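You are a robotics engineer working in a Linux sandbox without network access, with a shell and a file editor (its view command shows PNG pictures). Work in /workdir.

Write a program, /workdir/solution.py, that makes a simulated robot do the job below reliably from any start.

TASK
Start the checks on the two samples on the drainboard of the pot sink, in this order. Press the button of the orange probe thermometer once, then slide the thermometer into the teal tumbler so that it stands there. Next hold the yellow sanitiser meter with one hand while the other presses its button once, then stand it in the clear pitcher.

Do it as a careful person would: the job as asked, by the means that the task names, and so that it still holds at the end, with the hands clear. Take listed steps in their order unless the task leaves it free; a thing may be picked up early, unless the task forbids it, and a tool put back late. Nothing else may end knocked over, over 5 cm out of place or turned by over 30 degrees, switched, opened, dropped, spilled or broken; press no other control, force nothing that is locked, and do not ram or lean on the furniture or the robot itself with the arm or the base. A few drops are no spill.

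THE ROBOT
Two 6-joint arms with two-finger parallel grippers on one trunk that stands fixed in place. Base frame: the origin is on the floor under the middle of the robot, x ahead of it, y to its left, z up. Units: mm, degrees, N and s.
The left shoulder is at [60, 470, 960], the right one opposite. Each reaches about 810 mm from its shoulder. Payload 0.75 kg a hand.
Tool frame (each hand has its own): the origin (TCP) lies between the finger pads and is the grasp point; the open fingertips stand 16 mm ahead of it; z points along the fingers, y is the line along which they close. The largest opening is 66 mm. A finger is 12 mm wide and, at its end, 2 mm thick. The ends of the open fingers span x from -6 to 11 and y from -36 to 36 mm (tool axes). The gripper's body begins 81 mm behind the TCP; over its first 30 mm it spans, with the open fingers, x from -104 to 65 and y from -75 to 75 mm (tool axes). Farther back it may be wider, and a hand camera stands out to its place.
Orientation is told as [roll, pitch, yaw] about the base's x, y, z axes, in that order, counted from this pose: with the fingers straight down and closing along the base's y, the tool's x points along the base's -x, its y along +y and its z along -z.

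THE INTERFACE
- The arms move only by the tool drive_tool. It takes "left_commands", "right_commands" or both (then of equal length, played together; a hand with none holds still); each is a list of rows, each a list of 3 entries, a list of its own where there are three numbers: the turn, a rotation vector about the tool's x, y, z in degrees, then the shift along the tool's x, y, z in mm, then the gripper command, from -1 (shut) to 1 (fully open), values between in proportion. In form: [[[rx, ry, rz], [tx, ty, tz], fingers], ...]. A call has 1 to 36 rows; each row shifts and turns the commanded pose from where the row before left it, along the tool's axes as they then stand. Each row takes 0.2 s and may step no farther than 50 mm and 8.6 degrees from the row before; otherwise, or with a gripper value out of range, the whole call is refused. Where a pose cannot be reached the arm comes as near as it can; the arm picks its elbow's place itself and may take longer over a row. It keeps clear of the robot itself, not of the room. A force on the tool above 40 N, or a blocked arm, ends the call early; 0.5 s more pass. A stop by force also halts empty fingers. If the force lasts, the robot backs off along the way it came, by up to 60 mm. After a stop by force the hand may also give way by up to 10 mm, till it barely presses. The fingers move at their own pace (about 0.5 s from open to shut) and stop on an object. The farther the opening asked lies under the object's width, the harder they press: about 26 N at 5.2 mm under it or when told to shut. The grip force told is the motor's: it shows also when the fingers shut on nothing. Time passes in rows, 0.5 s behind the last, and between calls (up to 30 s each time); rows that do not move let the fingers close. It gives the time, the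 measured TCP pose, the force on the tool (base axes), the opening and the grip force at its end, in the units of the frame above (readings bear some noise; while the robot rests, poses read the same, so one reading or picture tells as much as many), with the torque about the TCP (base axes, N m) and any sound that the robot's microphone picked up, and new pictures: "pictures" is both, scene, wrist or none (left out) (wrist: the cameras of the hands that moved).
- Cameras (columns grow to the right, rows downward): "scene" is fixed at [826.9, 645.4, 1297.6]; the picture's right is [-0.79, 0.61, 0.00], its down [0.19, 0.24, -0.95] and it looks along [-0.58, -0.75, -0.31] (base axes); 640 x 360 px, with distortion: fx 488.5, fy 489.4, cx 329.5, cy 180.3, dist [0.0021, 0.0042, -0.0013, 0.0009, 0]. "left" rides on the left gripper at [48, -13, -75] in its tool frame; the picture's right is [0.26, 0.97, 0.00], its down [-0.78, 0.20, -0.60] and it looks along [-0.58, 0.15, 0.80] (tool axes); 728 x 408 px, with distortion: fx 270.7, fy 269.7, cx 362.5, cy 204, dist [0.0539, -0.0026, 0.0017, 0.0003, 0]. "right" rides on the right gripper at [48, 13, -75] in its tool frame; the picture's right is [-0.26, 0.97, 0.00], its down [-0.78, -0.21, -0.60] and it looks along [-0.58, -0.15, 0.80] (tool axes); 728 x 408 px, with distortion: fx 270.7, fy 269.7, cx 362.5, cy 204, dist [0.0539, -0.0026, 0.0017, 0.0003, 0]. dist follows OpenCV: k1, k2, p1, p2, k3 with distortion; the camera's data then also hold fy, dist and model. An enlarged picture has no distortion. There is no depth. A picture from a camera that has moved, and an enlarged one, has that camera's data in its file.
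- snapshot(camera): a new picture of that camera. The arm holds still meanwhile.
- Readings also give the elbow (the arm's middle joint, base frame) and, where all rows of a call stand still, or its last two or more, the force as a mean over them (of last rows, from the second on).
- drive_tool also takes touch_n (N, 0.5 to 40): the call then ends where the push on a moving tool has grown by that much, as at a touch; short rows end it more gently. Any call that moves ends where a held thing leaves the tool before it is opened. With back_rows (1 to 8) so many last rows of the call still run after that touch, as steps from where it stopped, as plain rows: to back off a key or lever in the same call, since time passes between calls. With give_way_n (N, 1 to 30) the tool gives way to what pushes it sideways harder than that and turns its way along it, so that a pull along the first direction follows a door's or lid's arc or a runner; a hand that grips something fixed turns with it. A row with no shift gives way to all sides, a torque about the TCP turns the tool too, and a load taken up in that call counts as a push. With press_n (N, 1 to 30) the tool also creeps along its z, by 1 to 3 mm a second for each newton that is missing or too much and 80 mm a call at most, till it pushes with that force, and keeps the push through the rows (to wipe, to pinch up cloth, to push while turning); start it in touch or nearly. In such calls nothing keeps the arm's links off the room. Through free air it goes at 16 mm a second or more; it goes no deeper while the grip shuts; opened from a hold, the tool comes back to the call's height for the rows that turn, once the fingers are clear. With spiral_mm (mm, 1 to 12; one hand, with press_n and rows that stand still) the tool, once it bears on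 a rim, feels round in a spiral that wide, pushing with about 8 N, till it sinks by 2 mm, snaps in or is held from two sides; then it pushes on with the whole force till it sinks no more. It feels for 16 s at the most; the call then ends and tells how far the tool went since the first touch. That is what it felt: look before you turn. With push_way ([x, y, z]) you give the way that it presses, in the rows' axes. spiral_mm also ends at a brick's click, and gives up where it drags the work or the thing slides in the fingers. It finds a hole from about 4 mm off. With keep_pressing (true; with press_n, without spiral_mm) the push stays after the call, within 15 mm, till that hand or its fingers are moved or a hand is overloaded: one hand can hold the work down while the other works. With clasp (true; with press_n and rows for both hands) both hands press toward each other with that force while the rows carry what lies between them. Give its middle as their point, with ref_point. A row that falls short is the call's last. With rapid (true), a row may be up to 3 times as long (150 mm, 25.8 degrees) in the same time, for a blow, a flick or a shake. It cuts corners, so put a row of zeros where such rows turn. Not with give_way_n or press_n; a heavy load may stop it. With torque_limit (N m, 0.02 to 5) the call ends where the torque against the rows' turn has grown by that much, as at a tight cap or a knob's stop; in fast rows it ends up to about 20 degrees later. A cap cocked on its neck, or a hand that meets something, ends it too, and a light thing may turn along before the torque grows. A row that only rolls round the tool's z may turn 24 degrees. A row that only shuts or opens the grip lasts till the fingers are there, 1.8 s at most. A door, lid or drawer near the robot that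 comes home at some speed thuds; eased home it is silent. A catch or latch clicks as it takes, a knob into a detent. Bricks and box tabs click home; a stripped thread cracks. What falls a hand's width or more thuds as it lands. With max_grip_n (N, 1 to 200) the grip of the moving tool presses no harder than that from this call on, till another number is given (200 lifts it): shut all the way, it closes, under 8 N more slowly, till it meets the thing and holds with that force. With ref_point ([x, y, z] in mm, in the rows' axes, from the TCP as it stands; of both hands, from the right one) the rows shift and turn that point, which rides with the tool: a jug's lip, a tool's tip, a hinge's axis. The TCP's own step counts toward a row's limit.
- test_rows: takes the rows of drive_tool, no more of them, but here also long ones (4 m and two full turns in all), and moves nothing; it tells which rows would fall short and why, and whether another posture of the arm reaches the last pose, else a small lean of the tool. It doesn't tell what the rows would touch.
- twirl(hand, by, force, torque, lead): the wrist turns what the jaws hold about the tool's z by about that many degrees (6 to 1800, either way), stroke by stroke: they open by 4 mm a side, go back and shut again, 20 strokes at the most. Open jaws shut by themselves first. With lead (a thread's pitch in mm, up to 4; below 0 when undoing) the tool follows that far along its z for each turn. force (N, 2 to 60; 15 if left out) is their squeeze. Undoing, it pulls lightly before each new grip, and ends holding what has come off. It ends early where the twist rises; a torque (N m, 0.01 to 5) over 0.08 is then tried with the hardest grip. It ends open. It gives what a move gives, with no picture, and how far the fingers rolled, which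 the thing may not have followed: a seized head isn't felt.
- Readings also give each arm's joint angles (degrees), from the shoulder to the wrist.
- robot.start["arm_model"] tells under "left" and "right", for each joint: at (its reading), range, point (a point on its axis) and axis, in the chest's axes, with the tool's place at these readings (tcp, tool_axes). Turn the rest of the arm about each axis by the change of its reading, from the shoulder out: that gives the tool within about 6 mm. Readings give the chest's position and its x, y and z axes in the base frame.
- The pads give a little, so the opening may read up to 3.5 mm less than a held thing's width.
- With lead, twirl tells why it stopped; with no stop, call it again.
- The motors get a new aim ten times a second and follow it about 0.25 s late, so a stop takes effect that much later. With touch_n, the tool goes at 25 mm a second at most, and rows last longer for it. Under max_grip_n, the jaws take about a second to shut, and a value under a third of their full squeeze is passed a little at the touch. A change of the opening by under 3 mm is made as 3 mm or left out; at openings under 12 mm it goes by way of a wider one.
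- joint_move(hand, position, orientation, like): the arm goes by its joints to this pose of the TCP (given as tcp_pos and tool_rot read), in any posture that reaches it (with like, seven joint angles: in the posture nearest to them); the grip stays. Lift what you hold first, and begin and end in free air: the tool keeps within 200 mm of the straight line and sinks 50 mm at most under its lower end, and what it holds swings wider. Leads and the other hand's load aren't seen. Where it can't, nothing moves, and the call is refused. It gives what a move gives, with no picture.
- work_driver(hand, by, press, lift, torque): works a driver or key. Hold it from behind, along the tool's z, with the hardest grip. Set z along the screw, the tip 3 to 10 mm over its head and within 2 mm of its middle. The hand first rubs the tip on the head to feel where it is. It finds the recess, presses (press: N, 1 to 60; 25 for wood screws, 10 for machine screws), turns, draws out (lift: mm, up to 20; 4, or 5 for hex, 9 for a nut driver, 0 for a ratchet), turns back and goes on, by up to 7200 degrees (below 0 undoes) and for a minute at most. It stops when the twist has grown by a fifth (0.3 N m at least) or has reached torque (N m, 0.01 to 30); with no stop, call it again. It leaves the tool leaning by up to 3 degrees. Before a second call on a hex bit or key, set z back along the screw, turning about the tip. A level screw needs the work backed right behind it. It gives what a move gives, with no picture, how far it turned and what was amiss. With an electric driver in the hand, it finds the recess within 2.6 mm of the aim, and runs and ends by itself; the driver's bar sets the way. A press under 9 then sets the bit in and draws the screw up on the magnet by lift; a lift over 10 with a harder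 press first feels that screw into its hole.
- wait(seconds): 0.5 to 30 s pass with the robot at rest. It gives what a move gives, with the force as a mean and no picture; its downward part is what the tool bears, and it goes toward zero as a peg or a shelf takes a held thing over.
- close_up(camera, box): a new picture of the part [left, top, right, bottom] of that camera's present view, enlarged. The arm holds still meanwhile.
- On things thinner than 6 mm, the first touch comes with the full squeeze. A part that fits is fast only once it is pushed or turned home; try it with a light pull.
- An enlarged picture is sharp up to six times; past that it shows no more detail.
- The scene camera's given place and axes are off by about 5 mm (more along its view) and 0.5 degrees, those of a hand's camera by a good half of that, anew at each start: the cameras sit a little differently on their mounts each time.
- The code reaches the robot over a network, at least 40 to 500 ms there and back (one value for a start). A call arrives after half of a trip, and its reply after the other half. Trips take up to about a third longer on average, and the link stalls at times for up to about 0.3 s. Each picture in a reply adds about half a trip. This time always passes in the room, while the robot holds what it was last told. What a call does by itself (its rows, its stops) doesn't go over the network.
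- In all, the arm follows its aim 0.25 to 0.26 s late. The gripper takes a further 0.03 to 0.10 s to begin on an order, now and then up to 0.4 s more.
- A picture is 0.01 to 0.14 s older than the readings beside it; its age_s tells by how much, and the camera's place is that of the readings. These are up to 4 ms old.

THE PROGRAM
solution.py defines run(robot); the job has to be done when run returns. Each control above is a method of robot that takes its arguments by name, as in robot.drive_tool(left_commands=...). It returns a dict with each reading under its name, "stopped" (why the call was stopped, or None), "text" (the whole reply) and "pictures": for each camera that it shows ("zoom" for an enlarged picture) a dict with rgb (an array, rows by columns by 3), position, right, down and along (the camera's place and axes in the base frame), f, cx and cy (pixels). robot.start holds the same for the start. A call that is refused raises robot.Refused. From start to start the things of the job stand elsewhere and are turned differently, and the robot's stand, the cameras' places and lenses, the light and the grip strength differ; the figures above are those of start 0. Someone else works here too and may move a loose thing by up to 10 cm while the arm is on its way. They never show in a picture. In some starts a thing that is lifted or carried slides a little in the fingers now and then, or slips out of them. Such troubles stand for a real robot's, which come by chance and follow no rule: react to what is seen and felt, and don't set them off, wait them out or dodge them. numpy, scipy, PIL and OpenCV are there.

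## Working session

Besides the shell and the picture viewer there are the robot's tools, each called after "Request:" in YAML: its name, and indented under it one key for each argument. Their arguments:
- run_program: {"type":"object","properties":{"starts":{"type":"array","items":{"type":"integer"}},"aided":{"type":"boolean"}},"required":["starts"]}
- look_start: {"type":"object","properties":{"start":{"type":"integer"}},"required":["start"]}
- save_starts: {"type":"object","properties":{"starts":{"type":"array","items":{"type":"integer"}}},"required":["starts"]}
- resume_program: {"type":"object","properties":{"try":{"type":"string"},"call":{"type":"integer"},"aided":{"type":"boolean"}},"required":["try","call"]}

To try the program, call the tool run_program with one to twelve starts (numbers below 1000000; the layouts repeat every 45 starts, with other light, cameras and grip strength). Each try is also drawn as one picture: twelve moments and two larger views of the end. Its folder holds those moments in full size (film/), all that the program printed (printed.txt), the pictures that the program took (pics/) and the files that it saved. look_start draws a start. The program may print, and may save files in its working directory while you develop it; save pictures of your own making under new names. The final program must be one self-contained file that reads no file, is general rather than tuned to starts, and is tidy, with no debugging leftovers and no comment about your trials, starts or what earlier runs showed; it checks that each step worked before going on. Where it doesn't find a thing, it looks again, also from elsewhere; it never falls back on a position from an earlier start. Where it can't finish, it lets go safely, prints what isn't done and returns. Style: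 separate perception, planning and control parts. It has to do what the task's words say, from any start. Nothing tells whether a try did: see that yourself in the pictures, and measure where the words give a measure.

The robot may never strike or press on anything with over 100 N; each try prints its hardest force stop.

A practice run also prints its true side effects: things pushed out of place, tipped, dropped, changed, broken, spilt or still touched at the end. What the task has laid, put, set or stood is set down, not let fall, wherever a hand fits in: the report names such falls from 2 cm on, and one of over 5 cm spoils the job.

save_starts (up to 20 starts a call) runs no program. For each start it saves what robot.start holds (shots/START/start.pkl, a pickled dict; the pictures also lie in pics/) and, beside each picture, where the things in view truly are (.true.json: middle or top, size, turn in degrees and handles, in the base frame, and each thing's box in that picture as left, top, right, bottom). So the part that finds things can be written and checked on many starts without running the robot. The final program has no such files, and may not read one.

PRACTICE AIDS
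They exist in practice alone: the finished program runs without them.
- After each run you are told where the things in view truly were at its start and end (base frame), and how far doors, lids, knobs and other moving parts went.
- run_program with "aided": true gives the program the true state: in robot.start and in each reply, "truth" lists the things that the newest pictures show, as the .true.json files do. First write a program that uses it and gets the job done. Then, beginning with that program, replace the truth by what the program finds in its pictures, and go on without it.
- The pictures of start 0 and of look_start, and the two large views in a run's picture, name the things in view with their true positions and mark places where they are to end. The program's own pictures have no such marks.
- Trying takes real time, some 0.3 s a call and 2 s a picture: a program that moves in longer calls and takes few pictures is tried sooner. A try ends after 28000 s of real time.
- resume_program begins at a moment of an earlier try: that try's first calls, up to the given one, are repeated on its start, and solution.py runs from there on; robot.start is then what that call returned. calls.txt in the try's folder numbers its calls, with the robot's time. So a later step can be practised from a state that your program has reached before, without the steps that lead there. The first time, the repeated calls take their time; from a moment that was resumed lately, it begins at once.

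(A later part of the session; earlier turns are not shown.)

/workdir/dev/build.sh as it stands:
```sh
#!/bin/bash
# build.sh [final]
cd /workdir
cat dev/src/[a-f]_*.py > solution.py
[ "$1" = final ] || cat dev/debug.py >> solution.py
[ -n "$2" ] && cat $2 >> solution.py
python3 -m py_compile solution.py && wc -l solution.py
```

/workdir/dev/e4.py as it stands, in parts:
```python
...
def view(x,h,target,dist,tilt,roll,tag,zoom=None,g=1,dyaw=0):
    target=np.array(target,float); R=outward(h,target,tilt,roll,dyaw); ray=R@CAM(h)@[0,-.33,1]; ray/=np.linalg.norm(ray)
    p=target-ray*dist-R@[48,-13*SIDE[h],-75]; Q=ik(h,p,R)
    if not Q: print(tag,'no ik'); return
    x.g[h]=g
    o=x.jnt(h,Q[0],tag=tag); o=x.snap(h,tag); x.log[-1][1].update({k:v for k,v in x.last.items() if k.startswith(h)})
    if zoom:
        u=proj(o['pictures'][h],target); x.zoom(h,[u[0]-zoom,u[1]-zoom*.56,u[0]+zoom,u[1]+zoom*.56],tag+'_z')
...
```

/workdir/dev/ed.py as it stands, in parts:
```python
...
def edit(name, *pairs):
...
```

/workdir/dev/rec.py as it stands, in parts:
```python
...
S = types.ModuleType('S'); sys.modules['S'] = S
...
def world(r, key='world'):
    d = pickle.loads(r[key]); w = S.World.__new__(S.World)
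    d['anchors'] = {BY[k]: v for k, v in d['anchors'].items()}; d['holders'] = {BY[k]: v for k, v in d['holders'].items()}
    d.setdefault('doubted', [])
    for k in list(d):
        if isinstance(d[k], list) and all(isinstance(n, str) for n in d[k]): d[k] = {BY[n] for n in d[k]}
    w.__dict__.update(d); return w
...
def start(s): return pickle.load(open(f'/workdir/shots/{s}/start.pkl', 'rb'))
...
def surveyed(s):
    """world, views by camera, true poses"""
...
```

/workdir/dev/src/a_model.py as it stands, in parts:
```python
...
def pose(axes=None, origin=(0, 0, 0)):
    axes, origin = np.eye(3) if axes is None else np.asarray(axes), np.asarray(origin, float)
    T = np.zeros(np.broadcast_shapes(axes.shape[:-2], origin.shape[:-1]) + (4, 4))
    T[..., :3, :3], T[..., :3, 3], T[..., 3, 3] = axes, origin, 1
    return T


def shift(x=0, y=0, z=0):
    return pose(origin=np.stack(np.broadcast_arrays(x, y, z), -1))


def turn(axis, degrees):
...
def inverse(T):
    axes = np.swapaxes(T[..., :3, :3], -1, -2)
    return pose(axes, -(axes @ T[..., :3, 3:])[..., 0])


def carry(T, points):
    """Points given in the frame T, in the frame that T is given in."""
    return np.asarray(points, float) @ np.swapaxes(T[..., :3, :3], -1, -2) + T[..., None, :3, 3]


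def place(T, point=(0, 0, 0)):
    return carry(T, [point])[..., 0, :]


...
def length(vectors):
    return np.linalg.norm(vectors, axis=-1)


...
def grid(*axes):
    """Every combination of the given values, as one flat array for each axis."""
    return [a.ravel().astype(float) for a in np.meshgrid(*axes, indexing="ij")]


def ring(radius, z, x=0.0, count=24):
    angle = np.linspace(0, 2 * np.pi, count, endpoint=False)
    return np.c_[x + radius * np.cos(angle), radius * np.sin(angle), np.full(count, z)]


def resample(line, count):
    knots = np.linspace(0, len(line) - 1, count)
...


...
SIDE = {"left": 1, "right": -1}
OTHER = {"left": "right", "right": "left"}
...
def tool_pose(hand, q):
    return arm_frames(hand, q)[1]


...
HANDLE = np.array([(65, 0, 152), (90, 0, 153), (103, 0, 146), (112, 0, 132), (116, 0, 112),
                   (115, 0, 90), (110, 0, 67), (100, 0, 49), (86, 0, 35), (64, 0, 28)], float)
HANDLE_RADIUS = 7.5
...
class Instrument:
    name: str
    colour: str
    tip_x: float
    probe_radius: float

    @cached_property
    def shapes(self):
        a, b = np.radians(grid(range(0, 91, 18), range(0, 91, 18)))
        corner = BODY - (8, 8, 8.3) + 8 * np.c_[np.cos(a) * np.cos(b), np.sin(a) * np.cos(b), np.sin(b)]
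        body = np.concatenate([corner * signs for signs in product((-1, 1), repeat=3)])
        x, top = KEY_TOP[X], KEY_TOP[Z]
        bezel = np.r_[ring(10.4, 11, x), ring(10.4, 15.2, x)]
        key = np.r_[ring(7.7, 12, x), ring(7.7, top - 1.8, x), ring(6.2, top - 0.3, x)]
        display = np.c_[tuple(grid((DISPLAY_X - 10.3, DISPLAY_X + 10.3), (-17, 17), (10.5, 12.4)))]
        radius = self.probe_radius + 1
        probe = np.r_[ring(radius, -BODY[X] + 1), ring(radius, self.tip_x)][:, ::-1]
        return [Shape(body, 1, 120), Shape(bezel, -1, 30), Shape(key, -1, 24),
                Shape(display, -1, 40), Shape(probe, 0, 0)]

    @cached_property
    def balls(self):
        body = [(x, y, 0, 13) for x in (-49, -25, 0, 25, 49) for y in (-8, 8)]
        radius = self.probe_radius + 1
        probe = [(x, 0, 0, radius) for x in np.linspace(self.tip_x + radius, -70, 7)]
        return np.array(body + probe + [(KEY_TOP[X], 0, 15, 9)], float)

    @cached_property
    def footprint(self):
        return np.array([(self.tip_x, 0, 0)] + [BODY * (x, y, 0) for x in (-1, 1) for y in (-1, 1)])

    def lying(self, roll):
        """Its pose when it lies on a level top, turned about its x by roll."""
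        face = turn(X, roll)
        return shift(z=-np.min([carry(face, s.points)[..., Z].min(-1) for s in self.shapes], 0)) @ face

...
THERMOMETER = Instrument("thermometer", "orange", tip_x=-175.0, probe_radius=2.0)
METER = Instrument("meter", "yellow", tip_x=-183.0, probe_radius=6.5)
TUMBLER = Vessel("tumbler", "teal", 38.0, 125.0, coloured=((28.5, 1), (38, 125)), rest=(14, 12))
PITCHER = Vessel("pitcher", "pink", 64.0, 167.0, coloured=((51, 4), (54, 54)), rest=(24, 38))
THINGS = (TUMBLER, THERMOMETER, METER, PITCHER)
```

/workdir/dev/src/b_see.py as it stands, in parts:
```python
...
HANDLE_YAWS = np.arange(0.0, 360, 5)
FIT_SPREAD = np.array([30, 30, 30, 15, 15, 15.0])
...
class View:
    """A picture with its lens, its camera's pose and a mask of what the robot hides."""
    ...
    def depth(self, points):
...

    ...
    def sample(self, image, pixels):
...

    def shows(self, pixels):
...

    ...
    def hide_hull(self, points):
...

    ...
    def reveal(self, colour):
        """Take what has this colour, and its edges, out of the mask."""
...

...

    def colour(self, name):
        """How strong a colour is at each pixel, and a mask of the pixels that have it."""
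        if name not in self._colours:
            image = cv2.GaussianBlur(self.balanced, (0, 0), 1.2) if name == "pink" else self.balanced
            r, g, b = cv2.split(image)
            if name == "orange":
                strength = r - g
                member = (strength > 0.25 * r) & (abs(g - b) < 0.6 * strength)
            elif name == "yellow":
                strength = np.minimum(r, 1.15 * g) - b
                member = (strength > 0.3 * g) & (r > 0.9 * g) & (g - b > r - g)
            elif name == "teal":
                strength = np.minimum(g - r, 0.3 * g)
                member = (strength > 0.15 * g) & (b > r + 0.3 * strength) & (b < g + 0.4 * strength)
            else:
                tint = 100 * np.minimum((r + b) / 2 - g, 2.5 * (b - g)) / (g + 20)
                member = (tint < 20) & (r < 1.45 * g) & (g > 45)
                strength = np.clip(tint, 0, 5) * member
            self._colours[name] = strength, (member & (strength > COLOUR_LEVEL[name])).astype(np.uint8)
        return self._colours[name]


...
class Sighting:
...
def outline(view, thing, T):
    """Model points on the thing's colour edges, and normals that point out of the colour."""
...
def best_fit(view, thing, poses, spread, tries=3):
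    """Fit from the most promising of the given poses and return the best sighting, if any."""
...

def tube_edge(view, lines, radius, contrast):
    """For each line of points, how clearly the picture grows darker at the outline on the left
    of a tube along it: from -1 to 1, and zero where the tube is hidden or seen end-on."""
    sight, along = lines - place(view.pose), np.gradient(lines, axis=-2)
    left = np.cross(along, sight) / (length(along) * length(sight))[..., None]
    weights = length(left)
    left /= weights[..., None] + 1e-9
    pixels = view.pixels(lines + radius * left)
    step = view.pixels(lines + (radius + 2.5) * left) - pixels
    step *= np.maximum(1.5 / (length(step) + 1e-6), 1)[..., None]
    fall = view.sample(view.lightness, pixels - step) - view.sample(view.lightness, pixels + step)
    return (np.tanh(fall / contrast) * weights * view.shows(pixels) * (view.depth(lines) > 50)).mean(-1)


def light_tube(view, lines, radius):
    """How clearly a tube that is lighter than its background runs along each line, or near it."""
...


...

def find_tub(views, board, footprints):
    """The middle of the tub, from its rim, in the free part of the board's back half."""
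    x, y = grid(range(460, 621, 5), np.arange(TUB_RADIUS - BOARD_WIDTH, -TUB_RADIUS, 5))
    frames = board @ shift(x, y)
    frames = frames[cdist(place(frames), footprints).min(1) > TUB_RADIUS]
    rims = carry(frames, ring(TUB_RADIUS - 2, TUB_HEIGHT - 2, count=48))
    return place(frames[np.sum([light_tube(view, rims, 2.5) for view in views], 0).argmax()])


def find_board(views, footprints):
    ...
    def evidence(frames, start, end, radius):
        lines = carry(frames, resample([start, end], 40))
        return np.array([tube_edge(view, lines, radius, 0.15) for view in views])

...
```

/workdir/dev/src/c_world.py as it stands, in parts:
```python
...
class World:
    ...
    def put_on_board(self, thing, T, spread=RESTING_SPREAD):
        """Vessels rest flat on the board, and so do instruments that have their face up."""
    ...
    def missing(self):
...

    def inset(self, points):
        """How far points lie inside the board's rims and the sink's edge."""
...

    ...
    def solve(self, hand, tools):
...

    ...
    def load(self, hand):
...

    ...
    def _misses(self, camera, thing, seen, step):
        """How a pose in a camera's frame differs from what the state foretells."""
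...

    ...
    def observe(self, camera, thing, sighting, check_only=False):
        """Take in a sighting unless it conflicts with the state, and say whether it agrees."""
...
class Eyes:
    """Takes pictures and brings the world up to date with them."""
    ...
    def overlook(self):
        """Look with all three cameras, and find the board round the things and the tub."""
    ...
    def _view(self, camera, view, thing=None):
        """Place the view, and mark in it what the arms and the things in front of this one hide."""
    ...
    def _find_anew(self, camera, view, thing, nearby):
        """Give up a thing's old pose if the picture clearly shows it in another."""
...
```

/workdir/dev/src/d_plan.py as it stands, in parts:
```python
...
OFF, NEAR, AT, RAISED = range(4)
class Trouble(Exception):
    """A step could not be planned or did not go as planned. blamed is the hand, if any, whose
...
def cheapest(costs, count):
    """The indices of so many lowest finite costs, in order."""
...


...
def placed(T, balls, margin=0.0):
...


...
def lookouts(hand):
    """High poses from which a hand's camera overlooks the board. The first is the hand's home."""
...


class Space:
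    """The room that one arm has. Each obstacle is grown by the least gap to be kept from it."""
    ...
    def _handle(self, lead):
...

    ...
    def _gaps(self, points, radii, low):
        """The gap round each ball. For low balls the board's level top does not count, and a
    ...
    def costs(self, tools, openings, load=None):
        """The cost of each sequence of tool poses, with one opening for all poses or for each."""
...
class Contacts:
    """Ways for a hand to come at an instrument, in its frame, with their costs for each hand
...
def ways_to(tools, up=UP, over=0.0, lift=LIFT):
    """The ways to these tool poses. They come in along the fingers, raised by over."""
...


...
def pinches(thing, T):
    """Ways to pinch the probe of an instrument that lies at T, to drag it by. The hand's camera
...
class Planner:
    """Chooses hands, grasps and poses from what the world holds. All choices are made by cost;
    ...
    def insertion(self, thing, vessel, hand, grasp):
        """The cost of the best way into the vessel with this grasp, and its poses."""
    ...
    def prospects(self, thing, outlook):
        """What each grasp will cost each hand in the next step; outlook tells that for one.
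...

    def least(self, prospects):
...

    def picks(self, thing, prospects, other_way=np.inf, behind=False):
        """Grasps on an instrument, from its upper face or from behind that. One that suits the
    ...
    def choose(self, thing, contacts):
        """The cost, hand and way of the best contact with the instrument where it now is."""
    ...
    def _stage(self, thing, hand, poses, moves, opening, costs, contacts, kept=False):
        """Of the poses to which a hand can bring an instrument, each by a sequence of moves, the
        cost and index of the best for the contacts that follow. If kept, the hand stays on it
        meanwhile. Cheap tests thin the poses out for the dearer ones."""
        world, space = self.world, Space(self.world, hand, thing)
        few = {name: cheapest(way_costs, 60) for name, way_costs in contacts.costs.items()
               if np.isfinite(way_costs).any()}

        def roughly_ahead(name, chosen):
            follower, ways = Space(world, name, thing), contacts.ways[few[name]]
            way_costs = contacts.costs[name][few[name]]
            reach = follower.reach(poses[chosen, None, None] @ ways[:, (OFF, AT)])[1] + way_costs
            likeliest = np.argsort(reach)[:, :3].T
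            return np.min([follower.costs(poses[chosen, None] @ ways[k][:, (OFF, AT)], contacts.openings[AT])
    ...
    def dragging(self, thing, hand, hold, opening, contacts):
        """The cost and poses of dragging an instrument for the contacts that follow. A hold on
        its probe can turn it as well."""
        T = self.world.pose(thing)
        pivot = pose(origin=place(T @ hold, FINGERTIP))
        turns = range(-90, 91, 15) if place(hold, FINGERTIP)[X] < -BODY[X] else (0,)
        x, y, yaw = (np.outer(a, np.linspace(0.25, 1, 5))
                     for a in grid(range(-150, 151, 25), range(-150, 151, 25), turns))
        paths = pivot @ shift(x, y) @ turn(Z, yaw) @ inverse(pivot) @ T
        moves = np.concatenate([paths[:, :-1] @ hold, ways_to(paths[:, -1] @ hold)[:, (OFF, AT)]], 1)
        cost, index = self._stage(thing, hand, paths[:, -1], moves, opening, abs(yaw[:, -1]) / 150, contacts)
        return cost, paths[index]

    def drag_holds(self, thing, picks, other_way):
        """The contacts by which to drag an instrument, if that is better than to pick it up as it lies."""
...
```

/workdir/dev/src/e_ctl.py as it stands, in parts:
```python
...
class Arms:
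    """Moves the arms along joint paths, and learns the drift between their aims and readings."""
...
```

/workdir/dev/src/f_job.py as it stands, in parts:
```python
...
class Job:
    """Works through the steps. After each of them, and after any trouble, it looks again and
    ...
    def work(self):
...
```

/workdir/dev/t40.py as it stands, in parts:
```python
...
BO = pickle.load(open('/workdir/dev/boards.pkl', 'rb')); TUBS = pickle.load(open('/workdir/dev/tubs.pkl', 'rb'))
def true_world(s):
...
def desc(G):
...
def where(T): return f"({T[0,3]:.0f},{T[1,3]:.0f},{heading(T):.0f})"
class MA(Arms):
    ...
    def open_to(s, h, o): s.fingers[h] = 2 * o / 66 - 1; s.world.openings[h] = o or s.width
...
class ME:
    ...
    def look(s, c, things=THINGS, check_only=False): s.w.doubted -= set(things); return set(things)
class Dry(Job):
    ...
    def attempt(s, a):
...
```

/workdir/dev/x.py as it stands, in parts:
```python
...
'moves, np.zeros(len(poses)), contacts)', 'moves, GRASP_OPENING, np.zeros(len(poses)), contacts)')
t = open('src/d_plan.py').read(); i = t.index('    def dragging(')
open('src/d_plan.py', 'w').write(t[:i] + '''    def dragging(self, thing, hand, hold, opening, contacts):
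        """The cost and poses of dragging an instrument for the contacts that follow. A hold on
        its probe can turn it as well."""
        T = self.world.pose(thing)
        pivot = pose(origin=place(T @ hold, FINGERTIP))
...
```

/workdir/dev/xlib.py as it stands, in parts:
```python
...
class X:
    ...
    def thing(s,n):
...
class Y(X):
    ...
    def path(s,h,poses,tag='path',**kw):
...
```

```bash
cd /workdir/dev && cp -r src src_v3 && grep -l find_tub t*.py | head; python3 - <<'E'
from ed import edit
edit('b_see', '''    def colour(self, name):
        """How strong''', '''    @cached_property
    def grain(self):
        """The cosine and sine of twice the angle of the lightness' slope, faded where it is unclear."""
        down, right = np.gradient(self.lightness)
        xx, xy, yy = (cv2.GaussianBlur(a, (0, 0), 1.0) for a in (right * right, right * down, down * down))
        return (xx - yy) / (xx + yy + 1e-5), 2 * xy / (xx + yy + 1e-5)

    def darkening(self, pixels, steps, contrast=0.15):
        """How clearly the picture grows darker in these steps across the pixels, from -1 to 1."""
        fall = self.sample(self.lightness, pixels - steps) - self.sample(self.lightness, pixels + steps)
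        return np.tanh(fall / contrast)

    def clear_edge(self, pixels, steps):
        """The evidence that these steps lead out of clear plastic, which is lighter than its
        background or at least has an outline."""
        angles = 2 * np.arctan2(steps[..., Y], steps[..., X])
        cosines, sines = (self.sample(image, pixels) for image in self.grain)
        lined = cosines * np.cos(angles) + sines * np.sin(angles)
        return (lined + self.darkening(pixels, steps, 0.04)) / 2 - 0.1

    def colour(self, name):
        """How strong''',
('def tube_edge(', 'def find_tub('), '''def tube_edge(view, lines, radius, evidence):
    """For each line of points, the mean evidence for the left outline of a tube along it.
    There is none where the tube is hidden or seen end-on."""
    sight, along = lines - place(view.pose), np.gradient(lines, axis=-2)
    left = np.cross(along, sight) / (length(along) * length(sight))[..., None]
    weights = length(left)
    left /= weights[..., None] + 1e-9
    pixels = view.pixels(lines + radius * left)
    steps = view.pixels(lines + (radius + 2.5) * left) - pixels
    steps *= np.maximum(1.5 / (length(steps) + 1e-6), 1)[..., None]
    return (evidence(pixels, steps) * weights * view.shows(pixels) * (view.depth(lines) > 50)).mean(-1)


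def clear_tube(view, lines, radius):
    """The evidence for a tube of clear plastic along each line, or near it."""
    slips = np.c_[tuple(grid((-3, 0, 3), (-3, 0, 3), (0,)))] @ view.pose[:3, :3].T
    both_ways = np.array([lines, lines[..., ::-1, :]])
    return np.max([tube_edge(view, both_ways + slip, radius, view.clear_edge).mean(0) for slip in slips], 0)


def handle_scores(view, T):
    """The evidence for each way that the handle of the pitcher at T may point. The ribbed body
    is left out."""
    view.hide_hull(carry(T, np.r_[ring(PITCHER.radius - 7, 0), ring(PITCHER.radius + 6, PITCHER.height)]))
    return clear_tube(view, carry(T @ turn(Z, HANDLE_YAWS), resample(HANDLE, 40)), HANDLE_RADIUS)


''', 'light_tube(view, rims', 'clear_tube(view, rims', 'tube_edge(view, lines, radius, 0.15) for', 'tube_edge(view, lines, radius, view.darkening) for')
E
grep -n "def ring" -A3 src/a_model.py; cat ed.py; cat t50.py 2>/dev/null | head -20
```

```text
97:def ring(radius, z, x=0.0, count=24):
98-    angle = np.linspace(0, 2 * np.pi, count, endpoint=False)
99-    return np.c_[x + radius * np.cos(angle), radius * np.sin(angle), np.full(count, z)]
100-
import sys
def edit(name, *pairs):
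    p = f'/workdir/dev/src/{name}.py'; t = open(p).read()
    for a, b in zip(pairs[::2], pairs[1::2]):
        if isinstance(a, tuple):
            i = t.index(a[0]); j = t.index(a[1], i); t = t[:i] + b + t[j:]
        else:
            assert t.count(a) == 1, (t.count(a), a); t = t.replace(a, b)
    open(p, 'w').write(t)
from t40 import *
for s in range(35):
    w = true_world(s); B = inverse(w.board)
    print(s, 'board', where(w.board), *[f"{t.name[:3]}{where(w.pose(t))}" for t in THINGS], 'h', int(HANDLE_YAWS[w.handle_scores.argmax()]), 'fd', int(w.free_depth))
```

```bash
cd /workdir/dev && cat t40.py | head -30; cat dry.sh; cat dry.py; grep -n "tub" t5*.py | head -8
```

```text
"""offline dry run of the real job logic on true layouts, with perfect arms and eyes"""
from rec import *
import time
g = S.__dict__; globals().update({k: v for k, v in g.items() if not k.startswith('__') and k not in ('start',)})
BO = pickle.load(open('/workdir/dev/boards.pkl', 'rb')); TUBS = pickle.load(open('/workdir/dev/tubs.pkl', 'rb'))
def true_world(s):
    w0, vs, TR = surveyed(s); w = World(start(s)); bias = np.mean([place(w0.pose(t)) - place(TR[t]) for t in TR], 0)
    for th in THINGS: w.put_on_board(th, TR[th])
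    w.handle_scores = -1. * (abs((HANDLE_YAWS - heading(TR[PITCHER]) + 180) % 360 - 180) > 7)
    w.board = shift(-bias[0], -bias[1]) @ BO[s]; w.tub = place(w.board, TUBS[s])
    for h in SIDE: w.readings[h] = joint_angles(h, lookouts(h)[0])
    return w
def desc(G):
    r = grasp_roll(G); G = turn(X, -r) @ G; z = G[:3, 2]; tip = place(G, FINGERTIP)
    return f"{tip[0]:.0f}/{np.degrees(np.arctan2(-z[0], -z[2])):.0f}/{np.degrees(np.arcsin(G[2, 1])):.0f}{'A' if G[0, 0] > 0 else 'B'}{int(r) or ''}"
def where(T): return f"({T[0,3]:.0f},{T[1,3]:.0f},{heading(T):.0f})"
class MA(Arms):
    def __init__(s, w): s.world, s.clicks, s.fingers, s.width = w, 0, dict.fromkeys(SIDE, 1.), 38
    def follow(s, h, path, pace=1, eased=False): s.world.readings[h] = np.array(path[-1])
    def pause(s, h): pass
    def open_to(s, h, o): s.fingers[h] = 2 * o / 66 - 1; s.world.openings[h] = o or s.width
    def push(s, *a): s.clicks += 1
class ME:
    def __init__(s, w): s.w = w
    def look(s, c, things=THINGS, check_only=False): s.w.doubted -= set(things); return set(things)
class Dry(Job):
    def __init__(s, w):
        s.world, s.planner, s.out, s.exits, s.arms, s.eyes = w, Planner(w, start(0)["pictures"]), [], {}, MA(w), ME(w)
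        s.surveyed, s.finished, s.pressed, s.troubles = True, False, set(), Counter()
    def come_to(s, th, C):
#!/bin/bash
cd /workdir/dev; export OMP_NUM_THREADS=1 OPENBLAS_NUM_THREADS=1
L=${@:-$(seq 0 34)}
echo $L | tr ' ' '\n' | xargs -P2 -n3 python3 t40.py 2>&1 | sort -n | sed 's/ ~[0-9]//g' | cut -c1-260
t53.py:5:        ts = [t for t in json.load(open(f'/workdir/shots/{s}/pics/000_{c}.true.json'))['things'] if 'tub' in t['name']]
t54.py:8:    ev = np.array([light_tube(vs[c], lines, 2.5) for c in ('scene', 'left', 'right')])cat: dry.py: No such file or directory
```

```bash
cd /workdir/dev && sed -n 30,80p t40.py; cat t54.py; python3 - <<'E'
from ed import edit
edit('c_world', '''        self.handle_scores = np.zeros(len(HANDLE_YAWS))
        self.flat''', '''        self.handle_views = {}
        self.flat''',
'''            self.handle_scores[:] = 0
''', '''            self.handle_views.clear()
''',
('    def handle_yaws(self, lead):', '    def _misses('), '''    def note_handle(self, station, scores):
        """Of the views of the pitcher's handle from one station, keep the most telling."""
        self.handle_views[station] = max(scores, self.handle_views.get(station, scores), key=np.ptp)

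    def handle_yaws(self, lead):
        """The ways in which the pitcher's handle may point: those within lead of the likeliest."""
        scores = sum(self.handle_views.values(), np.zeros(len(HANDLE_YAWS)))
        return HANDLE_YAWS[scores >= scores.max() - lead]

    def handle_in_doubt(self):
        return (np.cos(np.radians(self.handle_yaws(0.35) - self.handle_yaws(0)[0])) < 0.85).any()

''',
('''        world, sighting, fresh = self.world''', '''    def _find_anew('''), '''        world, sighting = self.world, None
        self._view(camera, view, thing)
        if thing in world.anchors:
            spread = FIT_SPREAD * ((1, 1, 1, 0.4, 0.4, 0.05) if isinstance(thing, Vessel) else 1)
            guesses = world.guesses(camera, thing)
            sighting = best_fit(view, thing, guesses, spread)
            if not sighting and camera in SIDE and world.holders[thing] == OTHER[camera]:
                view.reveal(thing.colour)
                sighting = best_fit(view, thing, guesses, spread)
        agrees = sighting and world.observe(camera, thing, sighting, check_only)
        found = agrees or self._find_anew(camera, view, thing, sighting)
        if found:
            world.doubted.discard(thing)
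        if thing is PITCHER and thing not in world.missing() and world.handle_in_doubt():
            station = (view.focal[0], *np.round(place(view.pose) / 100) * (camera in SIDE))
            world.note_handle(station, handle_scores(self._view(camera, view, thing), world.pose(thing)))
        return found

''')
edit('d_plan', '((290, 350, -55), (300, 120, -20), (420, 330, -90), (300, 330, 0))', '((290, 350, -55), (220, 120, -15), (320, 350, -10), (420, 330, -90))',
 'self.doubtful = self._handle(0.3)', 'self.doubtful = self._handle(0.25)')
edit('f_job', ('''    def locate(self):''', '''        if world.missing():
            raise'''), '''    def tour(self, in_doubt):
        """Look from one lookout after another for as long as something is in doubt."""
        for index, hand in product(range(len(lookouts("left"))), SIDE):
            if in_doubt() and not self.world.load(hand):
                self.attempt(partial(self.look_out, hand, lookouts(hand)[index]))

    def locate(self):
        """Check where the things are; look for missing ones from other places."""
        world = self.world
        self.eyes.look("scene", check_only=True)
        self.tour(world.missing)
''', '''        self.eyes.overlook()
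''', '''        self.eyes.overlook()
        self.tour(world.handle_in_doubt)
''')
E
sed -i 's/w.handle_scores = -1. \* (abs((HANDLE_YAWS - heading(TR\[PITCHER\]) + 180) % 360 - 180) > 7)/w.handle_views = {0: -1. * (abs((HANDLE_YAWS - heading(TR[PITCHER]) + 180) % 360 - 180) > 7)}/' t40.py
sed -i 's/    if th is PITCHER and r: y = .*/    if th is PITCHER and th in w.anchors: e += f" handle {w.handle_yaws(0)[0]} n{len(w.handle_yaws(0.25))} v{len(w.handle_views)} {w.handle_in_doubt()}"/' debug.py
sed -i "s/    d.setdefault('doubted', \[\])/    d.setdefault('doubted', []); d.setdefault('handle_views', {0: d.get('handle_scores', np.zeros(72))})/" rec.py
```

```text
    def come_to(s, th, C):
        c = s.planner.choose(th, C)[0]; h, way = Job.come_to(s, th, C); w = s.world; q = w.solve(h, w.pose(th) @ way)
        tag = 'SLIDE' if C is s.planner.SLIDES else 'P' if C.openings[AT] < 5 else 'DRAG' if C.openings[AT] < 50 else 'H' if w.holders[th] else 'G'; s.arms.width = 4 if tag == 'DRAG' else 38
        s.out.append(f"{tag} {h[0]}{c:.1f} " + (desc(way[AT]) if tag not in 'P SLIDE'.split() else f"t{np.degrees(np.arccos(-way[AT][2, 2])):.0f}") + (f" j{q[:, 2].min():.0f}" if q[:, 2].min() < 52 else '')); return h, way
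    def release(s, h, th, T, o): s.out.append('>' + where(T)); Job.release(s, h, th, T, o)
    def hold_out(s, th, m): Job.hold_out(s, th, m); T = s.world.pose(th); s.out.append(f'M{m[0]:.1f}{where(T)}z{T[2,3]-893:.0f}r{roll_toward(T[2], 1):.0f}')
    def let_loose(s, h):
        for th, v in ((THERMOMETER, TUMBLER), (METER, PITCHER)):
            if th in s.world.doubted: s.out.append(f'I{s.planner.insertion(th, v, h, inverse(s.world.pose(th)) @ s.world.tool(h))[0]:.1f} |')
        Job.let_loose(s, h)
    def attempt(s, a):
        try: a()
        except Trouble as e:
            s.out.append(f'!{e}!'); s.troubles[str(e)] += 3
            if e.blamed: s.planner.shun(e.blamed)
if __name__ == '__main__':
    for s in map(int, sys.argv[1:]):
        d = Dry(true_world(s)); t0 = time.time(); d.work()
        print(s, *filter(None, d.out), f'{time.time() - t0:.0f}s', flush=True)
from t40 import *
import cv2
ims = []
for s in range(35):
    w, vs, TR = surveyed(s); B = BO[s]
    x, y = grid(range(300, 621, 5), range(-500, -100, 5))
    lines = carry(B @ shift(x, y), ring(113, 106, count=48))
    ev = np.array([light_tube(vs[c], lines, 2.5) for c in ('scene', 'left', 'right')])
    tot = ev.sum(0); i = tot.argmax(); far = np.hypot(x - x[i], y - y[i]) > 30
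    print(s, int(x[i]), int(y[i]), (ev[:, i] * 100).round().astype(int), f'{tot[i]:.2f} 2nd {tot[far].max():.2f}', end=' | ' if s % 2 == 0 else '\n')
```

```bash
cd /workdir/dev && python3 - <<'E'
from ed import edit
edit('c_world', '''        if thing is PITCHER and thing not in world.missing() and world.handle_in_doubt():
            station = (view.focal[0], *np.round(place(view.pose) / 100) * (camera in SIDE))
''', '''        if thing is PITCHER and thing not in world.missing():
            station = tuple(np.round(place(view.pose) / 100)) if camera in SIDE else camera
''')
E
cat > t68.py <<'E'
from rec import *
import glob, time
D=pickle.load(open('handle.pkl','rb')); Y=S.HANDLE_YAWS; out=[]
for s,d in D.items():
    w=world(d,'after'); w.handle_views={}; e=S.Eyes(None,w)
    for l in d['looks']:
        v=e._view(l['cam'],S.View(l['pic'],np.eye(4)),S.PITCHER); t0=time.time(); w.note_handle(l['cam'],S.handle_scores(v,w.pose(S.PITCHER))); dt=time.time()-t0
    sc=sum(w.handle_views.values()); dd=abs((Y-d['yaw']+180)%360-180)
    out.append((round(float(sc[dd<=10].max()-sc[dd>32].max()),2),s,'doubt' if w.handle_in_doubt() else ''))
print(sorted(out)[:16],dt)
from t40 import *
err=[]
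for s in range(35):
    w,vs,TR=surveyed(s); fp=np.concatenate([carry(w.pose(t),t.footprint) for t in THINGS])
    err.append(length(place(inverse(BO[s]),find_tub([vs[c] for c in ('scene','left','right')],BO[s],fp))[:2]-np.array(TUBS[s])[:2]))
print(np.array(err).round())
E
python3 t68.py
```

```text
[(-0.19, 17, 'doubt'), (-0.1, 18, 'doubt'), (0.05, 2, 'doubt'), (0.17, 23, 'doubt'), (0.19, 13, 'doubt'), (0.21, 12, 'doubt'), (0.26, 32, 'doubt'), (0.27, 7, 'doubt'), (0.3, 27, 'doubt'), (0.32, 3, 'doubt'), (0.35, 16, ''), (0.41, 0, ''), (0.44, 21, ''), (0.49, 26, ''), (0.57, 22, ''), (0.61, 9, '')] 0.03299593925476074
[15.  5.  5.  5.  0.  0.  5.  0.  5.  7.  0.  7.  0.  5.  7. 20. 14.  0.  5. 10.  5.  7.  5.  7.  5. 21.  5.  7.  5.  0.  5.  0.  0.  7.  5.]
```

```bash
cd /workdir/dev && cat > t70.py <<'E'
"""dry runs with one instrument moved: t70.py CASE..."""
from t40 import *
def moved(case):
    rng = np.random.default_rng(case); s = case % 35; w = true_world(s); th = (THERMOMETER, METER)[(case // 35) % 2]
    if case == 32: w.put_on_board(th, shift(555, -49, 904) @ turn(Z, -171) @ shift(57.5)); return w
    T = w.pose(th)
    for _ in range(500):
        a, d = rng.uniform(0, 2 * np.pi), rng.uniform(50, 100)
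        N = shift(d * np.cos(a), d * np.sin(a)) @ T @ turn(Z, rng.uniform(-25, 25))
        B = placed(N, th.balls); sp = Space(w, 'left', th)
        if sp._gaps(B[:, :3], B[:, 3], True).min() > 0 and w.inset(carry(N, th.footprint)).min() > 25: break
    w.put_on_board(th, N); return w
if __name__ == '__main__':
    for c in map(int, sys.argv[1:]):
        w = moved(c); lay = ' '.join(where(w.pose(t)) for t in THINGS); d = Dry(w); t0 = time.time()
        import io, contextlib
        with contextlib.redirect_stdout(io.StringIO()): d.work()
        print(c, 'OK' if d.finished else 'FAIL', lay, *filter(None, d.out), f'{time.time() - t0:.0f}s', flush=True)
E
export OMP_NUM_THREADS=1 OPENBLAS_NUM_THREADS=1; (seq 0 139 | xargs -P2 -n5 python3 t70.py > t70.txt 2>&1); grep -c OK t70.txt
```

```text
Still running in the background as job /tmp/bash_jobs.1000/af88d1185156 (pid 7965).
```

```bash
cd /workdir/dev && wc -l t70.txt; grep -c OK t70.txt; grep -v " OK " t70.txt | cut -c1-260 | head -20; echo; grep " OK " t70.txt | grep '!' | cut -c1-200 | head; grep "^32 " t70.txt | cut -c1-300
```

```text
140 t70.txt
137
0 FAIL (333,206,0) (524,-229,-134) (346,17,125) (380,-240,0) P r9.0 t55 !no hand gets at the thermometer! !no hand gets at the thermometer! !no hand gets at the thermometer! 4s
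3 FAIL (478,251,0) (599,167,64) (438,22,-42) (609,-138,0) P l1.3 t30 !no hand gets at the thermometer! !no hand gets at the thermometer! !no hand gets at the thermometer! 3s
104 FAIL (330,261,0) (657,41,58) (457,22,-11) (380,-142,0) P l3.4 t55 j44 !no hand gets at the thermometer! !no hand gets at the thermometer! !no hand gets at the thermometer! 3s

32 OK (432,335,0) (498,-58,-171) (380,50,-90) (391,-134,0) P l1.5 t43 SLIDE l3.2 t43 j51 >(498,92,-171) G l0.6 -8/30/0A I0.0 | G l2.4 10/-30/0A M1.9(358,56,-120)z55r-0 P r1.4 t43 >(358,51,-105) G r1.4 10/20/0A I0.7 | 10s
```

```bash
cd /workdir/dev && cat > t71.py <<'E'
from t70 import *
for c in map(int, sys.argv[1:]):
    w = moved(c); P = Planner(w, start(0)['pictures']); th = THERMOMETER
    pr = P.prospects(th, lambda h, g: P.insertion(th, TUMBLER, h, g)[0]); ow = 2.5 + P.least(pr); picks = P.picks(th, pr, ow)
    print(c, 'least', P.least(pr), 'pick', P.choose(th, picks)[0])
    for name, holds in (('pinch', pinches(th, w.pose(th))), ('slide', P.SLIDES)):
        for h in SIDE:
            H = Contacts(holds.ways, {h: holds.costs[h]}, holds.openings); cost, hand, way = P.choose(th, H)
            print('  ', name, h, round(cost, 1), hand and (desc(way[AT]), w.solve(h, w.pose(th) @ way[AT]).round(), P.dragging(th, hand, way[AT], holds.openings[AT], picks)[0]))
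E
python3 t71.py 0 3 104
```

```text
0 least 0.01131927319403046 pick inf
   pinch left inf None
   pinch right 9.4 ('-110/36/-38B', array([ 17.,  51.,  49.,  48.,  73., 149.]), inf)
   slide left inf None
   slide right 5.7 ('-7/30/-45A-90', array([  9.,  41.,  69.,  55.,  84., -71.]), inf)
3 least 0.011319273194029368 pick inf
   pinch left 1.4 ('-135/11/-27B', array([40., 41., 59.,  5., 51., 99.]), inf)
   pinch right 2.8 ('-135/-41/-15B', array([ 47.,  49.,  51.,  -1.,  38., -21.]), inf)
   slide left 2.2 ('-3/-16/10B', array([ 36.,  41.,  58., -22.,  59.,  27.]), inf)
   slide right inf None
104 least 0.01165911448253585 pick inf
   pinch left inf None
   pinch right 7.7 ('-160/-47/38B', array([ 22.,  51.,  53.,  55.,  68., -40.]), inf)
   slide left 3.9 ('-5/-0/11B-90', array([ 37.,  51.,  51., -10.,  23.,  32.]), inf)
   slide right inf None
```

```bash
cd /workdir/dev && cat > t72.py <<'E'
from t70 import *
import inspect, textwrap
src = open('src/d_plan.py').read()
def variant(*reps):
    t = src
    for a, b in zip(reps[::2], reps[1::2]): assert a in t; t = t.replace(a, b)
    G = dict(S.__dict__); exec(t, G); return G['Planner']
V = {'all ways': variant('cheapest(way_costs, 60)', 'cheapest(way_costs, 250)'),
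     'far': variant('range(-150, 151, 25), range(-150, 151, 25)', 'range(-270, 271, 30), range(-270, 271, 30)'),
     'turn': variant('range(-90, 91, 15)', 'range(-150, 151, 15)')}
for c in map(int, sys.argv[1:]):
  for vn, PL in V.items():
    w = moved(c); P = PL(w, start(0)['pictures']); th = THERMOMETER; o = []; t0 = time.time()
    pr = P.prospects(th, lambda h, g: P.insertion(th, TUMBLER, h, g)[0]); ow = 2.5 + P.least(pr); picks = P.picks(th, pr, ow)
    for name, holds in (('pinch', pinches(th, w.pose(th))), ('slide', P.SLIDES)):
        for h in SIDE:
            H = Contacts(holds.ways, {h: holds.costs[h]}, holds.openings); cost, hand, way = P.choose(th, H)
            if hand: d = P.dragging(th, hand, way[AT], holds.openings[AT], picks); o.append(f"{name} {h[0]} {d[0]:.1f}{where(d[1][-1]) if d[0] < 99 else ''}")
    print(c, vn, o, round(time.time() - t0))
E
python3 t72.py 0 3 104
```

```text
0 all ways ['pinch r inf', 'slide r inf'] 1
0 far ['pinch r inf', 'slide r inf'] 1
0 turn ['pinch r inf', 'slide r inf'] 1
3 all ways ['pinch l 7.1(615,203,79)', 'pinch r 10.5(574,192,64)', 'slide l inf'] 1
3 far ['pinch l 8.7(493,110,-11)', 'pinch r inf', 'slide l inf'] 1
3 turn ['pinch l inf', 'pinch r inf', 'slide l inf'] 1
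104 all ways ['pinch r inf', 'slide l inf'] 1
104 far ['pinch r inf', 'slide l inf'] 1
104 turn ['pinch r inf', 'slide l inf'] 1
```

```bash
cd /workdir/dev && cat > t73.py <<'E'
exec(open('t72.py').read().split("for c in map")[0])
PL = variant('cheapest(way_costs, 60)', 'cheapest(way_costs, 150)', 'range(-150, 151, 25), range(-150, 151, 25)', 'range(-210, 211, 30), range(-210, 211, 30)')
for c in map(int, sys.argv[1:]):
    w = moved(c); P = PL(w, start(0)['pictures']); th = THERMOMETER; o = []; t0 = time.time()
    pr = P.prospects(th, lambda h, g: P.insertion(th, TUMBLER, h, g)[0]); ow = 2.5 + P.least(pr); picks = P.picks(th, pr, ow)
    for name, holds in (('pinch', pinches(th, w.pose(th))), ('slide', P.SLIDES)):
        H = Contacts(holds.ways, {h: holds.costs[h].copy() for h in SIDE}, holds.openings)
        for k in range(8):
            cost, hand, way = P.choose(th, H)
            if not hand: break
            d = P.dragging(th, hand, way[AT], holds.openings[AT], picks); o.append(f"{name} {hand[0]}{cost:.1f} {d[0]:.1f}{where(d[1][-1]) if d[0] < 99 else ''}")
            H.costs[hand][np.einsum('nij,ij->n', H.ways[:, AT, :3, :3], way[AT, :3, :3]) > 2.75] = np.inf
    print(c, o, round(time.time() - t0))
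E
python3 t73.py 0 3 104
```

```text
0 ['pinch r9.4 inf', 'slide r5.7 inf', 'slide r6.8 inf', 'slide r6.8 10.4(554,-169,-134)', 'slide r7.4 inf', 'slide r9.3 inf', 'slide r9.5 inf', 'slide r9.8 inf', 'slide r11.7 inf'] 2
3 ['pinch l1.4 7.2(565,148,79)', 'pinch l2.4 inf', 'pinch r2.8 inf', 'pinch l8.0 6.7(530,90,94)', 'slide l2.2 inf', 'slide l2.9 inf', 'slide l2.9 inf', 'slide l3.8 inf', 'slide l3.9 inf', 'slide l4.2 inf', 'slide l5.1 inf', 'slide l5.2 inf'] 2
104 ['pinch r7.7 inf', 'slide l3.9 inf', 'slide l4.2 inf', 'slide l4.4 inf', 'slide l4.8 inf', 'slide l6.0 inf', 'slide l6.4 inf', 'slide l6.7 inf', 'slide l6.7 inf'] 1
```

```bash
cd /workdir/dev && python3 - <<'E'
from ed import edit
edit('d_plan', 'cheapest(way_costs, 60)', 'cheapest(way_costs, 120)',
'''    openings: tuple

''', '''    openings: tuple

    def without(self, hand, way):
        """These contacts, less those in which the hand is turned much as on that way."""
        alike = turned_alike(self.ways[:, AT], way[AT], 30)
        return Contacts(self.ways, {**self.costs, hand: np.where(alike, np.inf, self.costs[hand])}, self.openings)

''',
'''def ball_gaps(''', '''def turned_alike(poses, T, within):
    cosines = (np.einsum("nij,ij->n", poses[:, :3, :3], T[:3, :3]) - 1) / 2
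    return cosines > np.cos(np.radians(within))


def ball_gaps(''',
'''            cosine = (np.einsum("nij,ij->n", tools[:, :3, :3], T[:3, :3]) - 1) / 2
            costs += 3 * (other == hand) * (cosine > 0.93) * (length(place(tools) - place(T)) < 110)
''', '''            costs += 3 * (other == hand) * turned_alike(tools, T, 22) * (length(place(tools) - place(T)) < 110)
''',
('''        x, y, yaw = (np.outer(a, np.linspace(0.25, 1, 5))''', '''    def drag_holds('''), '''        x, y, yaw, bend = (a[:, None] for a in grid(range(-210, 211, 30), range(-210, 211, 30), turns, (-1, 0, 1)))
        share = np.linspace(0.2, 1, 7)
        bow = bend * share * (1 - share)
        paths = pivot @ shift(x * (share + bow), y * (share - bow)) @ turn(Z, yaw * share) @ inverse(pivot) @ T
        moves = np.concatenate([paths[:, :-1] @ hold, ways_to(paths[:, -1] @ hold)[:, (OFF, AT)]], 1)
        costs = (abs(yaw) / 150 + abs(bend) / 2).ravel()
        cost, index = self._stage(thing, hand, paths[:, -1], moves, opening, costs, contacts)
        return cost, paths[index]

''',
'''            cost, hand, way = self.choose(thing, holds)
            if cost + other_way < least:
                cost += self.dragging(thing, hand, way[AT], holds.openings[AT], picks)[0]
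                if cost < least:
                    best, least = holds, cost
''', '''            for _ in range(6):
                cost, hand, way = self.choose(thing, holds)
                if not cost + other_way < least:
                    break
                cost += self.dragging(thing, hand, way[AT], holds.openings[AT], picks)[0]
                if cost < least:
                    best, least = holds, cost
                    break
                holds = holds.without(hand, way)
''')
edit('f_job', 'if holds is self.planner.SLIDES:', 'if holds.ways is self.planner.SLIDES.ways:')
E
sed -i 's/C is s.planner.SLIDES/C.ways is s.planner.SLIDES.ways/' t40.py; export OMP_NUM_THREADS=1 OPENBLAS_NUM_THREADS=1; echo 0 3 104 32 | xargs -n2 -P2 python3 t70.py | cut -c1-330
```

```text
104 FAIL (330,261,0) (657,41,58) (457,22,-11) (380,-142,0) P l3.4 t55 j44 !no hand gets at the thermometer! !no hand gets at the thermometer! !no hand gets at the thermometer! 5s
0 OK (333,206,0) (524,-229,-134) (346,17,125) (380,-240,0) P r9.0 t55 SLIDE r6.8 t55 >(554,-169,-134) G r6.4 -42/20/-8A j49 M3.3(421,68,180)z210r90 H l0.2 -8/10/0A180 I0.0 | G r2.6 10/-30/0A M2.0(360,-42,140)z55r0 P l1.3 t43 >(360,-17,134) G r2.1 10/10/8A j49 I0.6 | 11s
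32 OK (432,335,0) (498,-58,-171) (380,50,-90) (391,-134,0) P l1.5 t43 SLIDE l3.2 t43 j51 >(498,92,-171) G l0.6 -8/30/0A I0.0 | G l2.4 10/-30/0A M1.9(358,56,-120)z55r-0 P r1.4 t43 >(358,51,-105) G r1.4 10/20/0A I0.7 | 10s
3 OK (478,251,0) (599,167,64) (438,22,-42) (609,-138,0) P l1.3 t30 DRAG l1.4 -135/11/-27B >(512,47,-26) G l3.5 10/-20/8A j48 I0.7 | G l6.0 10/-30/-8B M2.8(453,52,-56)z55r-0 P r2.7 t55 M5.4(424,24,-41)z210r41 H r3.0 44/-0/0A180 I1.6 | 10s
```

```bash
cd /workdir && grep -h "drive.*left the tool" runs/02[1-9]*/dev.txt | sed 's/.*drive \(.\) \([0-9]*\) \(\[[^]]*\]\).*w \([0-9.]*\).*row \([0-9]*\).*/\1 \3 w\4 row\5\/\2/' | tr -s ' ' | paste - - - | head -20; cd dev;  export OMP_NUM_THREADS=1 OPENBLAS_NUM_THREADS=1; ./dry.sh > dry.txt; grep -c . dry.txt; grep '!' dry.txt | head; awk '{print $NF}' dry.txt | tr '\n' ' '; grep -c "DRAG\|SLIDE" dry.txt
```

```text
l [399.4 -53.9 958.6] w0.0 row5/5	l [463.7 116.8 962.5] w0.0 row8/36	l [ 469.5 129.3 1002. ] w0.0 row14/36
l [ 506. 97.3 1083.1] w0.0 row21/36	l [506.3 62.4 963.1] w0.0 row5/5	l [475.7 124.9 957.4] w0.0 row1/36
r [431.7 55.1 959.3] w0.0 row7/7	r [ 382.4 -196.8 956.5] w0.0 row7/7	r [ 382.4 -196.8 956.5] w0.0 row1/2
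r [ 379.9 -192.8 954.4] w0.0 row5/5	r [393. 73.4 961.6] w0.0 row1/36	l [492.2 160.4 984.5] w0.0 row13/36
l [496.9 154.9 955.8] w0.0 row1/36		
35
10s 9s 9s 11s 9s 10s 9s 9s 9s 9s 10s 9s 10s 10s 11s 12s 9s 10s 12s 10s 9s 11s 8s 13s 10s 9s 8s 10s 9s 12s 12s 10s 9s 8s 10s 13
```

```bash
cd /workdir/dev && cat > x6.py <<'E'


_X = {"done": False, "armed": False}
_stand, _follow, _init = Job.stand, Arms.follow, Job.__init__
def _xinit(self, robot):
    _init(self, robot); k = int(robot.start["left_tcp_pos"][0] * 10)
    _X["thing"], _X["share"] = (THERMOMETER, METER)[k % 2], (0.35, 0.5, 0.65)[k // 2 % 3]
def _xfollow(self, hand, path, pace=1.0, eased=False):
    w = self.world; thing = w.load(hand)
    if eased and not _X["done"] and thing is _X["thing"] and w.pose(thing)[Z, 3] < 1000 and place(tool_pose(hand, path[-1]))[Z] > 1060:
        P = np.r_[[w.angles(hand)], path]; Q = resample(P, 21); k = int(20 * _X["share"])
        _follow(self, hand, Q[1:k + 1], pace); _X["done"] = True
        T = w.pose(thing); print("EXPERIMENT drop", thing.name, place(T).round(), "face", T[:3, Z].round(1), "x", T[:3, X].round(1))
        self.open_to(hand, 60); self.open_to(hand, 0)
        raise Trouble("left the tool")
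    return _follow(self, hand, path, pace, eased)
Job.__init__, Arms.follow = _xinit, _xfollow
E
./build.sh debug dev/x6.py; grep -n "def resample" -A8 src/a_model.py
```

```text
2144 solution.py
102:def resample(line, count):
103-    knots = np.linspace(0, len(line) - 1, count)
104-    return np.stack([np.interp(knots, range(len(line)), column) for column in np.transpose(line)], -1)
105-
106-
107-def jacobian(function, size, step=0.02):
108-    return np.stack([(function(e) - function(-e)) / (2 * step) for e in np.eye(size) * step], -1)
109-
110-
```

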